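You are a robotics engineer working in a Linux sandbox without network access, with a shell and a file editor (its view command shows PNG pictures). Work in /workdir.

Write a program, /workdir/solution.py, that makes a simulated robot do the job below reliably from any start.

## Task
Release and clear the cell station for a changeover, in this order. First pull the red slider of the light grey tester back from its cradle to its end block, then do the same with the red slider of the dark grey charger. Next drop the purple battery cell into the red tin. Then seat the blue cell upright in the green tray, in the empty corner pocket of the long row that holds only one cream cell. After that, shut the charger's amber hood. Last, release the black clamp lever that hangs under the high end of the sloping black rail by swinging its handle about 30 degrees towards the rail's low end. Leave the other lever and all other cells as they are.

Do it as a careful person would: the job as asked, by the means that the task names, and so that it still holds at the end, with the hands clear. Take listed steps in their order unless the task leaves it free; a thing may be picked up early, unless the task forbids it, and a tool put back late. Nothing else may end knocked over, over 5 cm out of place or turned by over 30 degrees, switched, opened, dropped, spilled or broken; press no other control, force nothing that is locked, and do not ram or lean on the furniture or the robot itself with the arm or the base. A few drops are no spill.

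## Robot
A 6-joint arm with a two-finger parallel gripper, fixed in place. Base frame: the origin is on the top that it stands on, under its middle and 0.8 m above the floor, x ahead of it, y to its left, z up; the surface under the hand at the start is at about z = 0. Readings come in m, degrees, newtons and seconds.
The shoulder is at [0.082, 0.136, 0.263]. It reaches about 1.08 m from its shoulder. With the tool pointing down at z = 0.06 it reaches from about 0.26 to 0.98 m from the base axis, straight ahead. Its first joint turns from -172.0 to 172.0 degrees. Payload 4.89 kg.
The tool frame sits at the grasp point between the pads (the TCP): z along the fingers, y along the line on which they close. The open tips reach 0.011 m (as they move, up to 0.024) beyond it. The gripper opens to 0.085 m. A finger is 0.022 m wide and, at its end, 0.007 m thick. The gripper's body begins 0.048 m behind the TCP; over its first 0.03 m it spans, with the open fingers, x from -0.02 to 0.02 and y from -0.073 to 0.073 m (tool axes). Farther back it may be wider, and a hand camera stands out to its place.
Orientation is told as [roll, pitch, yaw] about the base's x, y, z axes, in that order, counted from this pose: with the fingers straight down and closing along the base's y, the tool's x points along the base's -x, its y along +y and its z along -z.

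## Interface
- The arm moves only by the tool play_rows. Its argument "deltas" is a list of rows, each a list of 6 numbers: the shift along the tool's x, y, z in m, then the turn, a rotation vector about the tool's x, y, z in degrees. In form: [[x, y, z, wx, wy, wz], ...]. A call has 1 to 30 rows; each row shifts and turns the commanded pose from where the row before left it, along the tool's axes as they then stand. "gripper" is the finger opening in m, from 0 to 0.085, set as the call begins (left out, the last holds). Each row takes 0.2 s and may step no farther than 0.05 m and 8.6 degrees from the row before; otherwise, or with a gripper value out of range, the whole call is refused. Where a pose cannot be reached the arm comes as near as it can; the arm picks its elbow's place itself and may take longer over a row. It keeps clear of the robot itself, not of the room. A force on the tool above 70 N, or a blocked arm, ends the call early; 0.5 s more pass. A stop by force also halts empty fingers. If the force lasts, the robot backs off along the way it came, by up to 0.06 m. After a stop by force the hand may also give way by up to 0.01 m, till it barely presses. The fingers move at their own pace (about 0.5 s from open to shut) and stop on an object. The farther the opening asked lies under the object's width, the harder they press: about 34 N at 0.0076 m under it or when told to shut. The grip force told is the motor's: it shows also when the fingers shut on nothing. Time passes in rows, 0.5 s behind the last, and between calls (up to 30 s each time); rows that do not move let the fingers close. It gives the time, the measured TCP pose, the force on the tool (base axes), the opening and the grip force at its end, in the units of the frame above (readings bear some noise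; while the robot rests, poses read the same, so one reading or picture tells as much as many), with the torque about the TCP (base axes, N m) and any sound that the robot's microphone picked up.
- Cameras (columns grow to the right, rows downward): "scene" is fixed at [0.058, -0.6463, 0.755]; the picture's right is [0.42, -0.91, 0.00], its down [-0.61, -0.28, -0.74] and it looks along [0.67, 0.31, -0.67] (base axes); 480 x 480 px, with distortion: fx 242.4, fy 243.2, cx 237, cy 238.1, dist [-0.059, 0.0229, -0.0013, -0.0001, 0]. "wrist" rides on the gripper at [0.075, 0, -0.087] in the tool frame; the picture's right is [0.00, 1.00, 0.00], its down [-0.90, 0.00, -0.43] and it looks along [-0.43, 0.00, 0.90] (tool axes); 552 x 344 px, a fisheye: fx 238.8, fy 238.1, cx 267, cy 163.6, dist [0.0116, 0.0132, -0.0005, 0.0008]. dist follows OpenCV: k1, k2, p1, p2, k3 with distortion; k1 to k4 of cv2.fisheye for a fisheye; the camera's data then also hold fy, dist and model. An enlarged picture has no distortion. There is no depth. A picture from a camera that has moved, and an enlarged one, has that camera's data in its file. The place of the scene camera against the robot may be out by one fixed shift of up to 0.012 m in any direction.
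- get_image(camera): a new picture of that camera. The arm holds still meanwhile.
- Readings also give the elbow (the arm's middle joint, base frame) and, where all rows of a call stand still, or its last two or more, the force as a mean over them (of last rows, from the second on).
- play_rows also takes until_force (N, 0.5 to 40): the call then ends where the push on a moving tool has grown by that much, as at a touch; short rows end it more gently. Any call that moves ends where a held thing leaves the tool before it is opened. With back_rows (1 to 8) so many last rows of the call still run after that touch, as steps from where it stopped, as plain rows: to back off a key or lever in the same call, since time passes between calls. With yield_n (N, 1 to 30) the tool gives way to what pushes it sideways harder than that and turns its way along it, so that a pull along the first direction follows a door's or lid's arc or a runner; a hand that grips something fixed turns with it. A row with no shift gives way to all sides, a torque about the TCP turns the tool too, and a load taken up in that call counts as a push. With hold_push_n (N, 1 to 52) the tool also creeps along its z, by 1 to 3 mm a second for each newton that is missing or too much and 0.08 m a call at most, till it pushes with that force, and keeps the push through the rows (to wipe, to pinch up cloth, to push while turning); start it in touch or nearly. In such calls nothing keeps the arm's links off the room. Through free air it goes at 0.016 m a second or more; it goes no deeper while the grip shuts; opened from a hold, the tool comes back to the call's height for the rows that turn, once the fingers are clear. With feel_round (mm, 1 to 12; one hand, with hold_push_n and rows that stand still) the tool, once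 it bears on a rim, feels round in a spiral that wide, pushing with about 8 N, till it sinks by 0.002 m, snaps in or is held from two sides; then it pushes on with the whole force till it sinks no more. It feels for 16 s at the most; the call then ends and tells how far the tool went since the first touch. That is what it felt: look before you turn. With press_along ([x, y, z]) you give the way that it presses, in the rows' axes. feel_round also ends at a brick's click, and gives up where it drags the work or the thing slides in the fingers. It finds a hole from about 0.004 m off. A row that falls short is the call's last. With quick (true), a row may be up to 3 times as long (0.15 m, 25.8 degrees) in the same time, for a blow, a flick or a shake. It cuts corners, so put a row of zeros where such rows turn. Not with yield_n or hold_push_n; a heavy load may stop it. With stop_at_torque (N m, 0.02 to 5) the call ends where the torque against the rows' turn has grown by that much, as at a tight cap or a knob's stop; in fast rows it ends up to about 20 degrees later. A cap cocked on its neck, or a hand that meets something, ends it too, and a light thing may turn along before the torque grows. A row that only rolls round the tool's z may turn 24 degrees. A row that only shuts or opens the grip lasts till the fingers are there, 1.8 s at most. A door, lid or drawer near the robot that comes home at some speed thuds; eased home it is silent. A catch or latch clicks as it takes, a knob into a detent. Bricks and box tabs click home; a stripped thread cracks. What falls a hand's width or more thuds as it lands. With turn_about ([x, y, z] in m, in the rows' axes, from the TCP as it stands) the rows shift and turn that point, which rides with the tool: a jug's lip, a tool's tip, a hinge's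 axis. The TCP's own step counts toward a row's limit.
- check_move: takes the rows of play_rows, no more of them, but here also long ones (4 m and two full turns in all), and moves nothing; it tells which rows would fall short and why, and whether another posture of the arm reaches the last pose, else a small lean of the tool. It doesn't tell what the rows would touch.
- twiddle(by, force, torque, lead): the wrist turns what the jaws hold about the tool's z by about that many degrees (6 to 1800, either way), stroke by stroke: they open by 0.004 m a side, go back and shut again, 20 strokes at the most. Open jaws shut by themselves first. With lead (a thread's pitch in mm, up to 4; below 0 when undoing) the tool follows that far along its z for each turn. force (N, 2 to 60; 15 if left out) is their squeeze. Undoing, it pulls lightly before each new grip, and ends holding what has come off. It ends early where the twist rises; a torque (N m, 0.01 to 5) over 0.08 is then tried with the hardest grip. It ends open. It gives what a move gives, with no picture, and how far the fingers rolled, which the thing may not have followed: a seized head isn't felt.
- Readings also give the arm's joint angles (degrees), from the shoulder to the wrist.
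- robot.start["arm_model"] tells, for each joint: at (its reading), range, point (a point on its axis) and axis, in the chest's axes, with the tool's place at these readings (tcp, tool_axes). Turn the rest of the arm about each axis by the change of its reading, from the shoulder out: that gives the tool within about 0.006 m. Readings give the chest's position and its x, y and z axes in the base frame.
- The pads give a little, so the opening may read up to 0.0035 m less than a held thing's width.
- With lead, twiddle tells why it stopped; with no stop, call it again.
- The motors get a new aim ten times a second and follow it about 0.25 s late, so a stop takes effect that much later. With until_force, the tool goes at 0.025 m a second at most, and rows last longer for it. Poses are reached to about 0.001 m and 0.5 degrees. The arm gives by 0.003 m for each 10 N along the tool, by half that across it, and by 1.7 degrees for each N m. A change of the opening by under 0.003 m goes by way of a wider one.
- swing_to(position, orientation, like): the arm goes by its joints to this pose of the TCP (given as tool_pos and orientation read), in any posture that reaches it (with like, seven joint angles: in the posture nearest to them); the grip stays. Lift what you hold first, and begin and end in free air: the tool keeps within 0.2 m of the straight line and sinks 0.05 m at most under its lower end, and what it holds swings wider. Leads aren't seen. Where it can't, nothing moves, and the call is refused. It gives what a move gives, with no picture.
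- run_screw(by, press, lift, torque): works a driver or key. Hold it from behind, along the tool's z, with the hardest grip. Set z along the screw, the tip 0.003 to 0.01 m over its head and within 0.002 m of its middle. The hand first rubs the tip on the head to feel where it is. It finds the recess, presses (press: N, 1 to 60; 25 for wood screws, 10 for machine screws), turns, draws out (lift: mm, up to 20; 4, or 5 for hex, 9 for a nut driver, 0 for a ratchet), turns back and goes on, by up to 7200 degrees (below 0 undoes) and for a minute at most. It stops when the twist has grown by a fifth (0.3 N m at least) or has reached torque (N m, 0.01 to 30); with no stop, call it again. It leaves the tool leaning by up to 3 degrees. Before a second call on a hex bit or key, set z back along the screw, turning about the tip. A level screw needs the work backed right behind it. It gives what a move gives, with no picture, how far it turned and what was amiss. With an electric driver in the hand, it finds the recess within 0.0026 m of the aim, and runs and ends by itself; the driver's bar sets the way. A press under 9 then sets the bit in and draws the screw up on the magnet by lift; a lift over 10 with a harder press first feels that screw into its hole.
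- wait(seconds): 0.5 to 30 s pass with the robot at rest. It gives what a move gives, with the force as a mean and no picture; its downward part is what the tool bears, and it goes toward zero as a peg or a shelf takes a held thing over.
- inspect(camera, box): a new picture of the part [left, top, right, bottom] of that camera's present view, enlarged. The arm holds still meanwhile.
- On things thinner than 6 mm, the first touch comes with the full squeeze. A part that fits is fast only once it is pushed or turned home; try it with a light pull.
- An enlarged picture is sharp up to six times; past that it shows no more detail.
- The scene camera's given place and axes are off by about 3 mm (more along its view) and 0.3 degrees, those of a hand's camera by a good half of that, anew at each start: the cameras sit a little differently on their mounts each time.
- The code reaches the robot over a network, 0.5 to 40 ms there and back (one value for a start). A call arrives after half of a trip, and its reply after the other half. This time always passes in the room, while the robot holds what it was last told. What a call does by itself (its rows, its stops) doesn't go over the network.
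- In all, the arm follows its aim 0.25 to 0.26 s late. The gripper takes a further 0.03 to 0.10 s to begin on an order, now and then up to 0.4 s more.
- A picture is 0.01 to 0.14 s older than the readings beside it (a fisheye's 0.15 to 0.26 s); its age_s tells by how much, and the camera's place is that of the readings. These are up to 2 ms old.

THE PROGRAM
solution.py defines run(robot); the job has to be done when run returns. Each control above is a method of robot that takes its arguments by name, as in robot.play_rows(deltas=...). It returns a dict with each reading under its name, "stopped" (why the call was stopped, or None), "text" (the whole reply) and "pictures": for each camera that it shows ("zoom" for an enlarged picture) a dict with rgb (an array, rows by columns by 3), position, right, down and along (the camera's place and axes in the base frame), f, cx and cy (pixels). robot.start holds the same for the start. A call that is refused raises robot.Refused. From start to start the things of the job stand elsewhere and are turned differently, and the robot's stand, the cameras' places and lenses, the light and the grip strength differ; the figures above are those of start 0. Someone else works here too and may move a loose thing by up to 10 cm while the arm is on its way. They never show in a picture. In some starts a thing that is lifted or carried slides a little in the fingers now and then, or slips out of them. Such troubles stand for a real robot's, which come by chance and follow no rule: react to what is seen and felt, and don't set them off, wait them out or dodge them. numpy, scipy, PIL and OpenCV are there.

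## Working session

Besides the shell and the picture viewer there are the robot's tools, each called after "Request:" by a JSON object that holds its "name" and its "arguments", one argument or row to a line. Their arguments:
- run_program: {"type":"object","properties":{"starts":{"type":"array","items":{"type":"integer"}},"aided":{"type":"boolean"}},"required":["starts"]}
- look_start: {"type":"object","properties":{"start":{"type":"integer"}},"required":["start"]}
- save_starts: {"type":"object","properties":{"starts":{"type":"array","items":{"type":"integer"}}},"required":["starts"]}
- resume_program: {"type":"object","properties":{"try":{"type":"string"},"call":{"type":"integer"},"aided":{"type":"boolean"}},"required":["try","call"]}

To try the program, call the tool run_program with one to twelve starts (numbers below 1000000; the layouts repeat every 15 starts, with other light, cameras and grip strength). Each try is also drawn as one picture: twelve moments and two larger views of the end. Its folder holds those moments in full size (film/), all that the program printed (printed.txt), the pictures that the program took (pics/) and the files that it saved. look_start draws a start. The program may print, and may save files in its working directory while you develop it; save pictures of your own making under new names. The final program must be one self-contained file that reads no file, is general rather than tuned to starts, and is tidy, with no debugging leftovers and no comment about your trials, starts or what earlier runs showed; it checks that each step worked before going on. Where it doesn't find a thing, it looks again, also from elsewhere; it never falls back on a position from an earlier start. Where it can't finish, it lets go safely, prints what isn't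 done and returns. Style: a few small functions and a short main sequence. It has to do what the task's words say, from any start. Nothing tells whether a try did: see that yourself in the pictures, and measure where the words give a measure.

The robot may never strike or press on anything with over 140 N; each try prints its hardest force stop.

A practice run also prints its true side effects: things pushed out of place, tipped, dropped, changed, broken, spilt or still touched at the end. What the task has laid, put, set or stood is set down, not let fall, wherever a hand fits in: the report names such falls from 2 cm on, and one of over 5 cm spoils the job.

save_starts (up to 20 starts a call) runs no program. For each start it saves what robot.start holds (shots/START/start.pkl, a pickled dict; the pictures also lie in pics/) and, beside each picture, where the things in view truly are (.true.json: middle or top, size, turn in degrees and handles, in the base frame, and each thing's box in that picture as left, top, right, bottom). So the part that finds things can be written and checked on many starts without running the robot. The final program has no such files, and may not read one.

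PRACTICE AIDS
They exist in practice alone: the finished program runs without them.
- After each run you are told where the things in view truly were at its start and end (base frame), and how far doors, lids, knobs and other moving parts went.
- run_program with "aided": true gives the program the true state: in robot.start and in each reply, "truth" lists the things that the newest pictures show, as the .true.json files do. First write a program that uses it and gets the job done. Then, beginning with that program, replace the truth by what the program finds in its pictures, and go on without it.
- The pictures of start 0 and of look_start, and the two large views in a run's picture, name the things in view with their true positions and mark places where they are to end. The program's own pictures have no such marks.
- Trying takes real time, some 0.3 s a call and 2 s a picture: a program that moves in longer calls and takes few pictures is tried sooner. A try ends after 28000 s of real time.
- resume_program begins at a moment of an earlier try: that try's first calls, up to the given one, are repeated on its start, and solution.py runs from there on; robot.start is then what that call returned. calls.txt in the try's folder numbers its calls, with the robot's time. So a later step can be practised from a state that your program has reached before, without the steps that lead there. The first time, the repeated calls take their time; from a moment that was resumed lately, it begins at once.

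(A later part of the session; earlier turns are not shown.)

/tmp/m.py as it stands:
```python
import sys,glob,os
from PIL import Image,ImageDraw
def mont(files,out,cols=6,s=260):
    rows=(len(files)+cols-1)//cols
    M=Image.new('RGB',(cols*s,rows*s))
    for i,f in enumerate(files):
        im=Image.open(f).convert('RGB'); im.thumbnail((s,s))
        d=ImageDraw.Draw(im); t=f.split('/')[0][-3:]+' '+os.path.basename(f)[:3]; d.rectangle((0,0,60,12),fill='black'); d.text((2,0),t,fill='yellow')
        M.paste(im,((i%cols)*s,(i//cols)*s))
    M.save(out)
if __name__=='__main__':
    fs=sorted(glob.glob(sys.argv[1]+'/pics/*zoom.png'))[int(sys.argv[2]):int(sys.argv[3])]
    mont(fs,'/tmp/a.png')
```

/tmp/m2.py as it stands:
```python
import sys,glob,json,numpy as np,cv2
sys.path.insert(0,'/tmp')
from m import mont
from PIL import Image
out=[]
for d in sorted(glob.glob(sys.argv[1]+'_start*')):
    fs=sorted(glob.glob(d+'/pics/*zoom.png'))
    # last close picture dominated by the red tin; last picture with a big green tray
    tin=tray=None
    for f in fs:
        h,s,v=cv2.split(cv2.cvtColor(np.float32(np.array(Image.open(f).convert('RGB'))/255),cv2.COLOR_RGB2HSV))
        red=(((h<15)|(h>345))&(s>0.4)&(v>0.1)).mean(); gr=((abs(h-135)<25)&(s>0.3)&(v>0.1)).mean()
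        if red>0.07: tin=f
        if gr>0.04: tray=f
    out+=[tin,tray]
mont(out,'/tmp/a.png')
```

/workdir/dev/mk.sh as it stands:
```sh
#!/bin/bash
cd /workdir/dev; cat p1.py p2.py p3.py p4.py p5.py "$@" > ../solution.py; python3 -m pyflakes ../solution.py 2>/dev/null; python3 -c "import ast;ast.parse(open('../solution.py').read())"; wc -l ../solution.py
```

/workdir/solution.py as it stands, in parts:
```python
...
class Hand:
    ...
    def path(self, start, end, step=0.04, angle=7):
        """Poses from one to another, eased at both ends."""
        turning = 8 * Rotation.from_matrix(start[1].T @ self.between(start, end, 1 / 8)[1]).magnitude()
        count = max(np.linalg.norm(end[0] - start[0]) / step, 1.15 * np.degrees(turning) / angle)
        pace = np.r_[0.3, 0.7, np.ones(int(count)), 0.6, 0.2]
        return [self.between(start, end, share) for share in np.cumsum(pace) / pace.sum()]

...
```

Request:
{"name": "run_program", "arguments": {
  "starts": [141,142,143,144,145,146,147,148]
}}

```text
start 141: the program ran to its end; ended at 212 s after 146 calls; force stops 0; side effects: none; picture: runs/034_start141/film.png
truly, at the start (base frame, m): red tester probe middle [0.268, -0.732, 0.056], slid to 0.013 (shut 0.0, open 0.013); red charger probe middle [0.06, -0.529, 0.056], slid to 0.013 (shut 0.0, open 0.013); purple returned cell middle [-0.026, -0.834, 0.035], turned -85.0 degrees; red reject tin middle [0.35, -0.405, 0.048], turned 125.0 degrees; blue returned cell middle [0.091, -0.687, 0.035], turned -45.0 degrees; green finished tray pocket one top [0.366, -0.795, 0.003], turned -45.0 degrees; amber charger hood middle [0.077, -0.456, 0.093], turned to 80.0 degrees (shut 0.0, open 80.0); left black clamp lever middle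 [0.682, -0.752, 0.209], turned to -0.0 degrees (shut 0.0, open 32.0); black charge dial middle [0.159, -0.517, 0.049], turned to 0.0 degrees (shut 0.0, open 90.0); orange charge button middle [0.119, -0.585, 0.045], slid to -0.0 (shut 0.0, open 0.003)
truly, at the end (base frame, m): red tester probe middle [0.277, -0.741, 0.056], slid to 0.0002 (shut 0.0, open 0.013); purple returned cell middle [0.345, -0.403, 0.015], turned 20.0 degrees; red reject tin middle [0.35, -0.406, 0.048], turned 125.0 degrees; amber charger hood middle [0.032, -0.502, 0.073], turned to -0.0 degrees (shut 0.0, open 80.0); left black clamp lever middle [0.689, -0.76, 0.213], turned to 32.0 degrees (shut 0.0, open 32.0); new cell middle [0.486, -0.833, 0.038], turned 174.0 degrees; new cell middle [0.513, -0.86, 0.038], turned 91.0 degrees; new cell middle [0.46, -0.86, 0.038], turned -65.0 degrees; new cell middle [0.486, -0.887, 0.038], turned 139.0 degrees; labelled cell middle [0.446, -0.769, 0.038], turned -116.0 degrees; labelled cell middle [0.473, -0.742, 0.038], turned -91.0 degrees; new cell middle [0.513, -0.914, 0.038], turned -54.0 degrees; black infeed tray middle [0.513, -0.887, 0.013], turned -45.0 degrees; new cell middle [0.54, -0.94, 0.038], turned -16.0 degrees; labelled cell middle [0.446, -0.715, 0.038], turned 18.0 degrees; green finished tray middle [0.419, -0.769, 0.013], turned -45.0 degrees
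truly, parts that move: red tester probe slides from 0 (shut) to 13 (open) mm: 13 at the start, 0.2 to 13 on the way, 0.2 at the end; red charger probe slides from 0 (shut) to 13 (open) mm: 13 at the start, 0.1 to 13 on the way, 0.1 at the end; amber charger hood turns from 0 (shut) to 80 (open) degrees: 80 at the start, -0 to 80 on the way, -0 at the end; left black clamp lever turns from 0 (shut) to 32 (open) degrees: -0 at the start, -0 to 32 on the way, 32 at the end; black charge dial turns from 0 (shut) to 90 (open) degrees: 0 at the start, 0 to 0 on the way, 0 at the end; orange charge button slides from 0 (shut) to 3 (open) mm: -0 at the start, -0 to -0 on the way, -0 at the end; charger contact pin slides from 0 (shut) to 4 (open) mm: -0 at the start, -0 to -0 on the way, -0 at the end; tester contact pin slides from 0 (shut) to 4 (open) mm: -0 at the start, -0 to -0 on the way, -0 at the end
All steps are done.

start 142: the program ran to its end; ended at 208 s after 147 calls; force stops 0; side effects: none; picture: runs/034_start142/film.png
truly, at the start (base frame, m): red tester probe middle [0.661, 0.197, 0.056], slid to 0.013 (shut 0.0, open 0.013); red charger probe middle [0.458, -0.011, 0.056], slid to 0.013 (shut 0.0, open 0.013); purple returned cell middle [0.753, 0.008, 0.035], turned -95.0 degrees; red reject tin middle [0.226, 0.274, 0.048], turned -128.0 degrees; blue returned cell middle [0.595, 0.041, 0.035], turned 45.0 degrees; green finished tray pocket one top [0.704, 0.316, 0.003], turned 45.0 degrees; amber charger hood middle [0.385, 0.006, 0.093], turned to 80.0 degrees (shut 0.0, open 80.0); left black clamp lever middle [0.681, 0.611, 0.209], turned to -0.0 degrees (shut 0.0, open 32.0); green test button middle [0.619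, 0.269, 0.045], slid to -0.0 (shut 0.0, open 0.003); orange charge button middle [0.515, 0.048, 0.045], slid to -0.0 (shut 0.0, open 0.003); black charge dial middle [0.446, 0.088, 0.049], turned to 0.0 degrees (shut 0.0, open 90.0)
truly, at the end (base frame, m): red tester probe middle [0.671, 0.207, 0.056], slid to 0.0 (shut 0.0, open 0.013); red charger probe middle [0.468, -0.002, 0.056], slid to -0.0 (shut 0.0, open 0.013); red reject tin middle [0.225, 0.273, 0.048], turned -128.0 degrees; blue returned cell middle [0.703, 0.316, 0.038], turned 55.0 degrees; green finished tray pocket one top [0.704, 0.316, 0.003], turned 45.0 degrees; amber charger hood middle [0.431, -0.039, 0.073], turned to -0.0 degrees (shut 0.0, open 80.0); left black clamp lever middle [0.689, 0.619, 0.213], turned to 32.0 degrees (shut 0.0, open 32.0); new cell middle [0.741, 0.437, 0.038], turned -96.0 degrees; new cell middle [0.768, 0.464, 0.038], turned -179.0 degrees; new cell middle [0.768, 0.41, 0.038], turned 25.0 degrees; new cell middle [0.795, 0.437, 0.038], turned -131.0 degrees; new cell middle [0.822, 0.464, 0.038], turned 36.0 degrees; labelled cell middle [0.677, 0.397, 0.038], turned -26.0 degrees; labelled cell middle [0.65, 0.424, 0.038], turned -1.0 degrees; new cell middle [0.849, 0.491, 0.038], turned 74.0 degrees; black infeed tray middle [0.795, 0.464, 0.013], turned 45.0 degrees
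truly, parts that move: red tester probe slides from 0 (shut) to 13 (open) mm: 13 at the start, 0 to 13 on the way, 0 at the end; red charger probe slides from 0 (shut) to 13 (open) mm: 13 at the start, -0 to 13 on the way, -0 at the end; amber charger hood turns from 0 (shut) to 80 (open) degrees: 80 at the start, -0 to 80 on the way, -0 at the end; left black clamp lever turns from 0 (shut) to 32 (open) degrees: -0 at the start, -0 to 32 on the way, 32 at the end; green test button slides from 0 (shut) to 3 (open) mm: -0 at the start, -0 to -0 on the way, -0 at the end; orange charge button slides from 0 (shut) to 3 (open) mm: -0 at the start, -0 to -0 on the way, -0 at the end; black charge dial turns from 0 (shut) to 90 (open) degrees: 0 at the start, 0 to 0 on the way, 0 at the end; top left drawer slides from 0 (shut) to 380 (open) mm: 0 at the start, 0 to 0 on the way, 0 at the end
All steps are done.

start 143: the program ran to its end; ended at 212 s after 143 calls; force stops 0; side effects: none; picture: runs/034_start143/film.png
truly, at the start (base frame, m): red tester probe middle [0.707, -0.378, 0.056], slid to 0.013 (shut 0.0, open 0.013); red charger probe middle [0.416, -0.382, 0.056], slid to 0.013 (shut 0.0, open 0.013); purple returned cell middle [0.899, -0.514, 0.035], turned -178.0 degrees; red reject tin middle [0.558, -0.151, 0.048], turned -146.0 degrees; blue returned cell middle [0.55, -0.443, 0.035], turned 0.0 degrees; green finished tray pocket one top [0.821, -0.325, 0.003], turned 0.0 degrees; amber charger hood middle [0.377, -0.318, 0.093], turned to 80.0 degrees (shut 0.0, open 80.0); left black clamp lever middle [1.014, -0.1, 0.209], turned to -0.0 degrees (shut 0.0, open 32.0); black charge dial middle [0.478, -0.303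, 0.049], turned to 0.0 degrees (shut 0.0, open 90.0)
truly, at the end (base frame, m): red tester probe middle [0.72, -0.378, 0.056], slid to 0.0 (shut 0.0, open 0.013); red charger probe middle [0.429, -0.382, 0.056], slid to 0.0001 (shut 0.0, open 0.013); red reject tin middle [0.559, -0.152, 0.048], turned -146.0 degrees; blue returned cell middle [0.822, -0.325, 0.038], turned 51.0 degrees; green finished tray pocket one top [0.821, -0.325, 0.003], turned 0.0 degrees; amber charger hood middle [0.377, -0.382, 0.073], turned to -0.0 degrees (shut 0.0, open 80.0); left black clamp lever middle [1.025, -0.1, 0.213], turned to 32.0 degrees (shut 0.0, open 32.0); new cell middle [0.933, -0.266, 0.038], turned -141.0 degrees; new cell middle [0.971, -0.266, 0.038], turned 136.0 degrees; new cell middle [0.933, -0.304, 0.038], turned -20.0 degrees; new cell middle [0.971, -0.304, 0.038], turned -176.0 degrees; new cell middle [1.009, -0.304, 0.038], turned -9.0 degrees; labelled cell middle [0.859, -0.249, 0.038], turned -71.0 degrees; new cell middle [1.047, -0.304, 0.038], turned 29.0 degrees; labelled cell middle [0.859, -0.211, 0.038], turned -46.0 degrees; black infeed tray middle [0.99, -0.285, 0.013], turned 0.0 degrees
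truly, parts that move: red tester probe slides from 0 (shut) to 13 (open) mm: 13 at the start, 0 to 13 on the way, 0 at the end; red charger probe slides from 0 (shut) to 13 (open) mm: 13 at the start, 0.1 to 13 on the way, 0.1 at the end; amber charger hood turns from 0 (shut) to 80 (open) degrees: 80 at the start, -0 to 80 on the way, -0 at the end; left black clamp lever turns from 0 (shut) to 32 (open) degrees: -0 at the start, -0 to 32 on the way, 32 at the end; black charge dial turns from 0 (shut) to 90 (open) degrees: 0 at the start, 0 to 0 on the way, 0 at the end; orange charge button slides from 0 (shut) to 3 (open) mm: -0 at the start, -0 to -0 on the way, -0 at the end; tester contact pin slides from 0 (shut) to 4 (open) mm: -0 at the start, -0 to -0 on the way, -0 at the end; green test button slides from 0 (shut) to 3 (open) mm: -0 at the start, -0 to -0 on the way, -0 at the end
All steps are done.

start 144: the program ran to its end; ended at 207 s after 143 calls; force stops 0; side effects: none; picture: runs/034_start144/film.png
truly, at the start (base frame, m): red tester probe middle [0.697, 0.233, 0.056], slid to 0.013 (shut 0.0, open 0.013); red charger probe middle [0.494, 0.024, 0.056], slid to 0.013 (shut 0.0, open 0.013); purple returned cell middle [0.709, 0.03, 0.035], turned 105.0 degrees; red reject tin middle [0.349, 0.338, 0.048], turned 39.0 degrees; blue returned cell middle [0.645, 0.062, 0.035], turned 45.0 degrees; green finished tray pocket one top [0.753, 0.337, 0.003], turned 45.0 degrees; amber charger hood middle [0.421, 0.042, 0.093], turned to 80.0 degrees (shut 0.0, open 80.0); left black clamp lever middle [0.717, 0.646, 0.209], turned to -0.0 degrees (shut 0.0, open 32.0); black charge dial middle [0.482, 0.124,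 0.049], turned to 0.0 degrees (shut 0.0, open 90.0)
truly, at the end (base frame, m): red tester probe middle [0.706, 0.242, 0.056], slid to -0.0 (shut 0.0, open 0.013); red charger probe middle [0.503, 0.033, 0.056], slid to 0.0001 (shut 0.0, open 0.013); purple returned cell middle [0.35, 0.339, 0.039], turned 101.0 degrees; red reject tin middle [0.349, 0.338, 0.048], turned 39.0 degrees; blue returned cell middle [0.753, 0.337, 0.038], turned 68.0 degrees; green finished tray pocket one top [0.753, 0.337, 0.003], turned 45.0 degrees; amber charger hood middle [0.466, -0.004, 0.073], turned to -0.0 degrees (shut 0.0, open 80.0); left black clamp lever middle [0.725, 0.654, 0.213], turned to 32.0 degrees (shut 0.0, open 32.0); new cell middle [0.791, 0.458, 0.038], turned -96.0 degrees; new cell middle [0.818, 0.485, 0.038], turned -179.0 degrees; new cell middle [0.818, 0.431, 0.038], turned 24.0 degrees; new cell middle [0.844, 0.458, 0.038], turned -131.0 degrees; new cell middle [0.871, 0.485, 0.038], turned 36.0 degrees; labelled cell middle [0.726, 0.418, 0.038], turned -26.0 degrees; labelled cell middle [0.699, 0.445, 0.038], turned -1.0 degrees; new cell middle [0.898, 0.512, 0.038], turned 74.0 degrees
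truly, parts that move: red tester probe slides from 0 (shut) to 13 (open) mm: 13 at the start, -0 to 13 on the way, -0 at the end; red charger probe slides from 0 (shut) to 13 (open) mm: 13 at the start, 0.1 to 13 on the way, 0.1 at the end; amber charger hood turns from 0 (shut) to 80 (open) degrees: 80 at the start, -0 to 80 on the way, -0 at the end; left black clamp lever turns from 0 (shut) to 32 (open) degrees: -0 at the start, -0 to 32 on the way, 32 at the end; black charge dial turns from 0 (shut) to 90 (open) degrees: 0 at the start, 0 to 0 on the way, 0 at the end; green test button slides from 0 (shut) to 3 (open) mm: -0 at the start, -0 to -0 on the way, -0 at the end; orange charge button slides from 0 (shut) to 3 (open) mm: -0 at the start, -0 to -0 on the way, -0 at the end; charger contact pin slides from 0 (shut) to 4 (open) mm: -0 at the start, -0 to -0 on the way, -0 at the end
All steps are done.

start 145: the program ran to its end; ended at 209 s after 141 calls; force stops 0; side effects: none; picture: runs/034_start145/film.png
truly, at the start (base frame, m): red tester probe middle [0.707, -0.328, 0.056], slid to 0.013 (shut 0.0, open 0.013); red charger probe middle [0.416, -0.332, 0.056], slid to 0.013 (shut 0.0, open 0.013); purple returned cell middle [0.751, -0.532, 0.035], turned -170.0 degrees; red reject tin middle [0.558, -0.127, 0.048], turned 139.0 degrees; blue returned cell middle [0.55, -0.438, 0.035], turned 0.0 degrees; green finished tray pocket one top [0.821, -0.32, 0.003], turned 0.0 degrees; amber charger hood middle [0.377, -0.268, 0.093], turned to 80.0 degrees (shut 0.0, open 80.0); left black clamp lever middle [1.014, -0.05, 0.209], turned to -0.0 degrees (shut 0.0, open 32.0); black charge dial middle [0.478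, -0.253, 0.049], turned to 0.0 degrees (shut 0.0, open 90.0); orange charge button middle [0.498, -0.33, 0.045], slid to -0.0 (shut 0.0, open 0.003)
truly, at the end (base frame, m): red tester probe middle [0.72, -0.328, 0.056], slid to 0.0002 (shut 0.0, open 0.013); red charger probe middle [0.429, -0.332, 0.056], slid to 0.0001 (shut 0.0, open 0.013); red reject tin middle [0.559, -0.128, 0.048], turned 139.0 degrees; blue returned cell middle [0.822, -0.32, 0.038], turned 22.0 degrees; green finished tray pocket one top [0.821, -0.32, 0.003], turned 0.0 degrees; amber charger hood middle [0.377, -0.332, 0.073], turned to -0.0 degrees (shut 0.0, open 80.0); left black clamp lever middle [1.025, -0.05, 0.213], turned to 32.0 degrees (shut 0.0, open 32.0); new cell middle [0.933, -0.261, 0.038], turned -141.0 degrees; new cell middle [0.971, -0.261, 0.038], turned 136.0 degrees; new cell middle [0.933, -0.299, 0.038], turned -20.0 degrees; new cell middle [0.971, -0.299, 0.038], turned -176.0 degrees; labelled cell middle [0.859, -0.206, 0.038], turned -46.0 degrees; labelled cell middle [0.859, -0.244, 0.038], turned -71.0 degrees; new cell middle [1.009, -0.299, 0.038], turned -9.0 degrees; labelled cell middle [0.821, -0.206, 0.038], turned 63.0 degrees; black infeed tray middle [0.99, -0.28, 0.013], turned 0.0 degrees
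truly, parts that move: red tester probe slides from 0 (shut) to 13 (open) mm: 13 at the start, 0.2 to 13 on the way, 0.2 at the end; red charger probe slides from 0 (shut) to 13 (open) mm: 13 at the start, 0.1 to 13 on the way, 0.1 at the end; amber charger hood turns from 0 (shut) to 80 (open) degrees: 80 at the start, -0 to 80 on the way, -0 at the end; left black clamp lever turns from 0 (shut) to 32 (open) degrees: -0 at the start, -0 to 32 on the way, 32 at the end; black charge dial turns from 0 (shut) to 90 (open) degrees: 0 at the start, 0 to 0 on the way, 0 at the end; orange charge button slides from 0 (shut) to 3 (open) mm: -0 at the start, -0 to -0 on the way, -0 at the end; charger contact pin slides from 0 (shut) to 4 (open) mm: -0 at the start, -0 to -0 on the way, -0 at the end; green test button slides from 0 (shut) to 3 (open) mm: -0 at the start, -0 to -0 on the way, -0 at the end
All steps are done.

start 146: the program ran to its end; ended at 209 s after 143 calls; force stops 0; side effects: none; picture: runs/034_start146/film.png
truly, at the start (base frame, m): red tester probe middle [0.707, -0.378, 0.056], slid to 0.013 (shut 0.0, open 0.013); red charger probe middle [0.416, -0.382, 0.056], slid to 0.013 (shut 0.0, open 0.013); purple returned cell middle [0.508, -0.557, 0.035], turned 172.0 degrees; red reject tin middle [0.543, -0.183, 0.048], turned -80.0 degrees; blue returned cell middle [0.55, -0.453, 0.035], turned 0.0 degrees; green finished tray pocket one top [0.821, -0.335, 0.003], turned 0.0 degrees; amber charger hood middle [0.377, -0.318, 0.093], turned to 80.0 degrees (shut 0.0, open 80.0); left black clamp lever middle [1.014, -0.1, 0.209], turned to -0.0 degrees (shut 0.0, open 32.0)
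truly, at the end (base frame, m): red tester probe middle [0.72, -0.378, 0.056], slid to 0.0002 (shut 0.0, open 0.013); red charger probe middle [0.429, -0.382, 0.056], slid to 0.0001 (shut 0.0, open 0.013); purple returned cell middle [0.544, -0.183, 0.039], turned 165.0 degrees; red reject tin middle [0.543, -0.183, 0.048], turned -80.0 degrees; blue returned cell middle [0.82, -0.336, 0.038], turned 36.0 degrees; green finished tray pocket one top [0.821, -0.335, 0.003], turned 0.0 degrees; amber charger hood middle [0.377, -0.382, 0.073], turned to -0.0 degrees (shut 0.0, open 80.0); left black clamp lever middle [1.025, -0.1, 0.213], turned to 32.0 degrees (shut 0.0, open 32.0); new cell middle [0.933, -0.276, 0.038], turned -141.0 degrees; new cell middle [0.971, -0.276, 0.038], turned 136.0 degrees; new cell middle [0.933, -0.314, 0.038], turned -20.0 degrees; new cell middle [0.971, -0.314, 0.038], turned -176.0 degrees; new cell middle [1.009, -0.314, 0.038], turned -9.0 degrees; labelled cell middle [0.859, -0.259, 0.038], turned -71.0 degrees; labelled cell middle [0.859, -0.221, 0.038], turned -46.0 degrees; new cell middle [1.047, -0.314, 0.038], turned 29.0 degrees
truly, parts that move: red tester probe slides from 0 (shut) to 13 (open) mm: 13 at the start, 0.2 to 13 on the way, 0.2 at the end; red charger probe slides from 0 (shut) to 13 (open) mm: 13 at the start, 0.1 to 13 on the way, 0.1 at the end; amber charger hood turns from 0 (shut) to 80 (open) degrees: 80 at the start, -0 to 80 on the way, -0 at the end; left black clamp lever turns from 0 (shut) to 32 (open) degrees: -0 at the start, -0 to 32 on the way, 32 at the end; green test button slides from 0 (shut) to 3 (open) mm: -0 at the start, -0 to -0 on the way, -0 at the end; orange charge button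 slides from 0 (shut) to 3 (open) mm: -0 at the start, -0 to -0 on the way, -0 at the end; black charge dial turns from 0 (shut) to 90 (open) degrees: 0 at the start, 0 to 0 on the way, 0 at the end; charger contact pin slides from 0 (shut) to 4 (open) mm: -0 at the start, -0 to -0 on the way, -0 at the end
All steps are done.

start 147: the program ran to its end; ended at 215 s after 145 calls; force stops 0; side effects: none; picture: runs/034_start147/film.png
truly, at the start (base frame, m): red tester probe middle [0.707, -0.328, 0.056], slid to 0.013 (shut 0.0, open 0.013); red charger probe middle [0.416, -0.332, 0.056], slid to 0.013 (shut 0.0, open 0.013); purple returned cell middle [0.588, -0.427, 0.035], turned 14.0 degrees; red reject tin middle [0.535, 0.043, 0.048], turned -26.0 degrees; blue returned cell middle [0.55, -0.423, 0.035], turned 0.0 degrees; green finished tray pocket one top [0.821, -0.305, 0.003], turned 0.0 degrees; amber charger hood middle [0.377, -0.268, 0.093], turned to 80.0 degrees (shut 0.0, open 80.0); left black clamp lever middle [1.014, -0.05, 0.209], turned to -0.0 degrees (shut 0.0, open 32.0); orange charge button middle [0.498, -0.33, 0.045], slid to -0.0 (shut 0.0, open 0.003); black charge dial middle [0.478, -0.253, 0.049], turned to 0.0 degrees (shut 0.0, open 90.0)
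truly, at the end (base frame, m): red tester probe middle [0.72, -0.328, 0.056], slid to 0.0001 (shut 0.0, open 0.013); red charger probe middle [0.429, -0.332, 0.056], slid to 0.0 (shut 0.0, open 0.013); purple returned cell middle [0.535, 0.043, 0.039], turned 7.0 degrees; red reject tin middle [0.535, 0.043, 0.048], turned -25.0 degrees; blue returned cell middle [0.821, -0.305, 0.038], turned -23.0 degrees; green finished tray pocket one top [0.821, -0.305, 0.003], turned 0.0 degrees; amber charger hood middle [0.377, -0.332, 0.073], turned to -0.0 degrees (shut 0.0, open 80.0); left black clamp lever middle [1.025, -0.05, 0.213], turned to 32.0 degrees (shut 0.0, open 32.0); new cell middle [0.933, -0.246, 0.038], turned -141.0 degrees; new cell middle [0.971, -0.246, 0.038], turned 136.0 degrees; new cell middle [0.933, -0.284, 0.038], turned -20.0 degrees; new cell middle [0.971, -0.284, 0.038], turned -176.0 degrees; labelled cell middle [0.859, -0.229, 0.038], turned -71.0 degrees; new cell middle [1.009, -0.284, 0.038], turned -9.0 degrees; labelled cell middle [0.859, -0.191, 0.038], turned -46.0 degrees; black infeed tray middle [0.99, -0.265, 0.013], turned 0.0 degrees
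truly, parts that move: red tester probe slides from 0 (shut) to 13 (open) mm: 13 at the start, 0.1 to 13 on the way, 0.1 at the end; red charger probe slides from 0 (shut) to 13 (open) mm: 13 at the start, 0 to 13 on the way, 0 at the end; amber charger hood turns from 0 (shut) to 80 (open) degrees: 80 at the start, -0 to 80 on the way, -0 at the end; left black clamp lever turns from 0 (shut) to 32 (open) degrees: -0 at the start, -0 to 32 on the way, 32 at the end; orange charge button slides from 0 (shut) to 3 (open) mm: -0 at the start, -0 to -0 on the way, -0 at the end; black charge dial turns from 0 (shut) to 90 (open) degrees: 0 at the start, 0 to 0 on the way, 0 at the end; green test button slides from 0 (shut) to 3 (open) mm: -0 at the start, -0 to -0 on the way, -0 at the end; top left drawer slides from 0 (shut) to 380 (open) mm: 0 at the start, 0 to 0 on the way, 0 at the end
All steps are done.

start 148: the program ran to its end; ended at 230 s after 146 calls; force stops 0; side effects: none; picture: runs/034_start148/film.png
truly, at the start (base frame, m): red tester probe middle [0.607, -0.328, 0.056], slid to 0.013 (shut 0.0, open 0.013); red charger probe middle [0.316, -0.332, 0.056], slid to 0.013 (shut 0.0, open 0.013); purple returned cell middle [0.421, -0.517, 0.035], turned 54.0 degrees; red reject tin middle [0.586, -0.112, 0.048], turned -88.0 degrees; blue returned cell middle [0.45, -0.372, 0.035], turned 0.0 degrees; green finished tray pocket one top [0.721, -0.254, 0.003], turned 0.0 degrees; amber charger hood middle [0.277, -0.268, 0.093], turned to 80.0 degrees (shut 0.0, open 80.0); left black clamp lever middle [0.914, -0.05, 0.209], turned to -0.0 degrees (shut 0.0, open 32.0); green test button middle [0.628, -0.247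, 0.045], slid to -0.0 (shut 0.0, open 0.003); black charge dial middle [0.378, -0.253, 0.049], turned to 0.0 degrees (shut 0.0, open 90.0); labelled cell middle [0.721, -0.14, 0.038], turned 63.0 degrees; orange charge button middle [0.398, -0.33, 0.045], slid to -0.0 (shut 0.0, open 0.003); labelled cell middle [0.759, -0.14, 0.038], turned -46.0 degrees; labelled cell middle [0.759, -0.178, 0.038], turned -71.0 degrees
truly, at the end (base frame, m): red tester probe middle [0.62, -0.328, 0.056], slid to 0.0001 (shut 0.0, open 0.013); red charger probe middle [0.329, -0.332, 0.056], slid to 0.0 (shut 0.0, open 0.013); red reject tin middle [0.586, -0.112, 0.048], turned -88.0 degrees; blue returned cell middle [0.725, -0.256, 0.038], turned 11.0 degrees; green finished tray pocket one top [0.724, -0.256, 0.003], turned -1.0 degrees; amber charger hood middle [0.277, -0.332, 0.073], turned to -0.0 degrees (shut 0.0, open 80.0); left black clamp lever middle [0.925, -0.05, 0.213], turned to 32.0 degrees (shut 0.0, open 32.0); new cell middle [0.833, -0.233, 0.038], turned -20.0 degrees; new cell middle [0.833, -0.195, 0.038], turned -141.0 degrees; new cell middle [0.871, -0.233, 0.038], turned -176.0 degrees; new cell middle [0.871, -0.195, 0.038], turned 136.0 degrees; new cell middle [0.909, -0.233, 0.038], turned -9.0 degrees; labelled cell middle [0.763, -0.18, 0.038], turned -71.0 degrees; new cell middle [0.947, -0.233, 0.038], turned 29.0 degrees; black infeed tray middle [0.89, -0.214, 0.013], turned 0.0 degrees; labelled cell middle [0.763, -0.142, 0.038], turned -46.0 degrees
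truly, parts that move: red tester probe slides from 0 (shut) to 13 (open) mm: 13 at the start, 0.1 to 13 on the way, 0.1 at the end; red charger probe slides from 0 (shut) to 13 (open) mm: 13 at the start, 0 to 13 on the way, 0 at the end; amber charger hood turns from 0 (shut) to 80 (open) degrees: 80 at the start, -0 to 80 on the way, -0 at the end; left black clamp lever turns from 0 (shut) to 32 (open) degrees: -0 at the start, -0 to 32 on the way, 32 at the end; green test button slides from 0 (shut) to 3 (open) mm: -0 at the start, -0 to -0 on the way, -0 at the end; black charge dial turns from 0 (shut) to 90 (open) degrees: 0 at the start, 0 to 0 on the way, 0 at the end; orange charge button slides from 0 (shut) to 3 (open) mm: -0 at the start, -0 to -0 on the way, -0 at the end; top left drawer slides from 0 (shut) to 380 (open) mm: 0 at the start, 0 to 0 on the way, 0 at the end
All steps are done.
```

```bash
cd /workdir/runs; cp ../solution.py ../dev/bak/solution_034.py; python3 /tmp/m2.py 034; python3 - <<'E'
import sys,glob
sys.path.insert(0,'/tmp')
from PIL import Image
im=Image.open('/tmp/a.png'); im.resize((im.width*2//3,im.height*2//3)).save('/tmp/a.png')
E
for d in 034_*; do echo $d pics $(ls $d/pics/*zoom.png | wc -l) waits $(grep -c wait $d/calls.txt); done; ls 034_start148/pics/*zoom.png | tail -12 | xargs -n1 basename | tr '\n' ' '; grep -v check_move 034_start148/calls.txt | tail -45 | head -18 | tr '\n' ';'
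```

```text
034_start141 pics 27 waits 1
034_start142 pics 27 waits 1
034_start143 pics 26 waits 1
034_start144 pics 26 waits 1
034_start145 pics 24 waits 1
034_start146 pics 24 waits 2
034_start147 pics 26 waits 1
034_start148 pics 26 waits 1
102_zoom.png 106_zoom.png 117_zoom.png 123_zoom.png 124_zoom.png 136_zoom.png 141_zoom.png 155_zoom.png 158_zoom.png 160_zoom.png 170_zoom.png 173_zoom.png 95 135.3 s play_rows;96 138.4 s play_rows;97 138.4 s inspect;100 140.6 s play_rows;101 141.9 s play_rows;102 145.1 s play_rows;103 145.1 s inspect;104 145.3 s inspect;105 146.9 s play_rows;106 148.8 s play_rows;107 149.8 s wait;108 168.3 s play_rows;109 169.7 s play_rows;110 171.2 s play_rows;112 172.8 s play_rows;113 174.5 s play_rows;114 174.5 s inspect;117 178.8 s play_rows;
```

View /tmp/a.png

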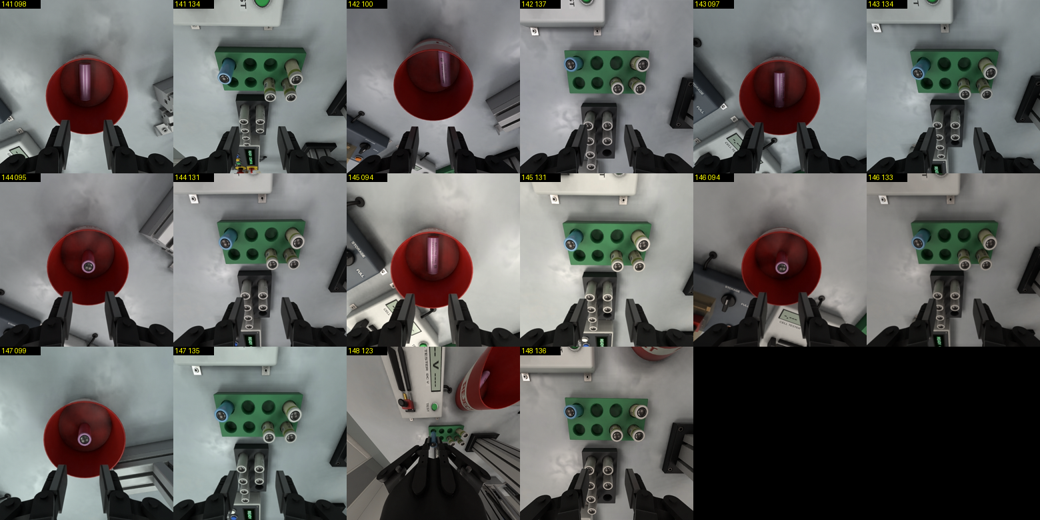

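```bash
cd /workdir/dev; ./mk.sh dbg.py; python3 - <<'E'
from PIL import Image
import numpy as np
a=[Image.open(f).convert('RGB').resize((450,450)) for f in ('/workdir/runs/034_start148/pics/124_zoom.png','/workdir/runs/030_start118/pics/120_zoom.png')]
Image.fromarray(np.hstack(a)).save('/tmp/a.png')
E
```

```text
990 ../solution.py
```

View /tmp/a.png

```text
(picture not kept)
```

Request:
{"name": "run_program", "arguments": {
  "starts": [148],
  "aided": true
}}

```text
start 148: the program ran to its end; ended at 214 s after 147 calls; force stops 0; side effects: none; picture: runs/035_start148/film.png
truly, at the start (base frame, m): red tester probe middle [0.607, -0.328, 0.056], slid to 0.013 (shut 0.0, open 0.013); red charger probe middle [0.316, -0.332, 0.056], slid to 0.013 (shut 0.0, open 0.013); purple returned cell middle [0.421, -0.517, 0.035], turned 54.0 degrees; red reject tin middle [0.586, -0.112, 0.048], turned -88.0 degrees; blue returned cell middle [0.45, -0.372, 0.035], turned 0.0 degrees; green finished tray pocket one top [0.721, -0.254, 0.003], turned 0.0 degrees; amber charger hood middle [0.277, -0.268, 0.093], turned to 80.0 degrees (shut 0.0, open 80.0); left black clamp lever middle [0.914, -0.05, 0.209], turned to -0.0 degrees (shut 0.0, open 32.0); green test button middle [0.628, -0.247, 0.045], slid to -0.0 (shut 0.0, open 0.003); black charge dial middle [0.378, -0.253, 0.049], turned to 0.0 degrees (shut 0.0, open 90.0); labelled cell middle [0.721, -0.14, 0.038], turned 63.0 degrees; orange charge button middle [0.398, -0.33, 0.045], slid to -0.0 (shut 0.0, open 0.003); labelled cell middle [0.759, -0.14, 0.038], turned -46.0 degrees; labelled cell middle [0.759, -0.178, 0.038], turned -71.0 degrees
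truly, at the end (base frame, m): red tester probe middle [0.62, -0.328, 0.056], slid to 0.0 (shut 0.0, open 0.013); red charger probe middle [0.329, -0.332, 0.056], slid to -0.0 (shut 0.0, open 0.013); red reject tin middle [0.585, -0.112, 0.048], turned -88.0 degrees; blue returned cell middle [0.72, -0.253, 0.038], turned 11.0 degrees; green finished tray pocket one top [0.72, -0.253, 0.003], turned -1.0 degrees; amber charger hood middle [0.277, -0.332, 0.073], turned to -0.0 degrees (shut 0.0, open 80.0); left black clamp lever middle [0.925, -0.05, 0.213], turned to 32.0 degrees (shut 0.0, open 32.0); new cell middle [0.833, -0.233, 0.038], turned -20.0 degrees; new cell middle [0.833, -0.195, 0.038], turned -141.0 degrees; new cell middle [0.871, -0.233, 0.038], turned -176.0 degrees; new cell middle [0.871, -0.195, 0.038], turned 136.0 degrees; new cell middle [0.909, -0.233, 0.038], turned -9.0 degrees; labelled cell middle [0.758, -0.178, 0.038], turned -72.0 degrees; new cell middle [0.947, -0.233, 0.038], turned 29.0 degrees; black infeed tray middle [0.89, -0.214, 0.013], turned 0.0 degrees; labelled cell middle [0.759, -0.14, 0.038], turned -47.0 degrees
truly, parts that move: red tester probe slides from 0 (shut) to 13 (open) mm: 13 at the start, 0 to 13 on the way, 0 at the end; red charger probe slides from 0 (shut) to 13 (open) mm: 13 at the start, 0 to 13 on the way, -0 at the end; amber charger hood turns from 0 (shut) to 80 (open) degrees: 80 at the start, -0 to 80 on the way, -0 at the end; left black clamp lever turns from 0 (shut) to 32 (open) degrees: -0 at the start, -0 to 32 on the way, 32 at the end; green test button slides from 0 (shut) to 3 (open) mm: -0 at the start, -0 to -0 on the way, -0 at the end; black charge dial turns from 0 (shut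) to 90 (open) degrees: 0 at the start, 0 to 0 on the way, 0 at the end; orange charge button slides from 0 (shut) to 3 (open) mm: -0 at the start, -0 to -0 on the way, -0 at the end; top left drawer slides from 0 (shut) to 380 (open) mm: 0 at the start, 0 to 0 on the way, 0 at the end
All steps are done.
```

```bash
cd /workdir/dev; ./mk.sh; cd ../runs; grep -B6 -A6 -m1 '^held' 035_start148/log.txt | cut -c1-200; grep -E '^station|^picked|^obs blue' 035_start148/log.txt | cut -c1-150
```

```text
902 ../solution.py
  #101 t137 4  [114.6  75.2 152.4] e [-0.1 -0.   0.6] F [ 0.7 -0.5 -0.7] g 0.02 j -32 -30 
  #102 t140 13 {'until_force': 4} [114.6  76.  107.3] e [-0.1  0.8  0.5] F [ 0.1 -0.  -0.5] g 0.02 j -32 -30 
 look 17 put_in_tray wrist
inhand [  0.6   0.   28.8   0.  180. ] truth [ 0.   0.3 32.3] 0
 look 18 put_in_tray wrist
inhand [  0.6   0.   28.8   0.  180. ] truth [ 0.   0.3 32.3] 0
held [ -0.1  -0.5  33.5   0.  178.8] 0.05
rim [111.6  73.5  26. ] shift [-2.5 -1.8  0. ] [-1.  -0.7 23. ]
  #105 t142 4  [111.2  74.3 104. ] e [ 0.4  0.2 -0.5] F [-0.1  0.6 -1.6] g 0.02 j -32 -30 
  #106 t144 18 {'until_force': 4} [110.6  74.3  93.4] e [-0.3  0.1 31.1] F [-0.7  0.2  0.2] g 0.02 j -32 -30 stopped in row 7: touch
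  #107 t145 0 {'seconds': 0.5} [110.6  74.3  93.4] e [-0.3  0.1 31.1] F [ 0.1 -0.4  0.7] g 0.02 j -32 -30 
  #108 t151 5 {'hold_push_n': 8, 'feel_round': 5} [112.8  75.6  70.5] e [  2.2   1.3 -22.9] F [0.  0.  1.5] g 0.02 j -32 -30 stopped in row 5: it sank and bears again, or is held from two sides; the c
  #109 t152 0 {'seconds': 0.5} [112.8  75.6  70.5] e [  2.2   1.3 -22.9] F [0.1 0.3 0.7] g 0.02 j -32 -30 
obs blue cell [-155.6  -39.8   35.   -13.4   -0. ] misfit 0.4 err [ 1.9 -1.  -0. ]
station [ 608.4 -328.2    0. ] 0.0 mount [1.4 0.5 0. ] tester [-1.4  0.2 56. ] charger [-292.4   -3.8   56. ]
obs blue cell None misfit -1.0 truth [-158.4  -43.8   35. ]
picked [ -9.8  -0.   27.2   0.  160. ]
obs blue cell [-159.   -43.7   35.   -48.4   -0. ] misfit 0.77 err [-0.6  0.1 -0. ]
obs blue cell [-159.   -43.4   35.    -7.4   -0. ] misfit 0.64 err [-0.6  0.4 -0. ]
picked [  0.6   0.   28.8   0.  180. ]
```

```bash
cd /workdir; cmp solution.py dev/bak/solution_034.py && echo same; grep -nE "open\(|truth|pickle|imwrite|start[0-9]" solution.py; grep -n "print(" solution.py
```

```text
same
799:            print(f"The {name} slipped out of the fingers.")
900:            print(f"Stopped: {trouble}. Not done: " + "; ".join(name for name, _ in STEPS[index:]) + ".")
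902:    print("All steps are done.")
```

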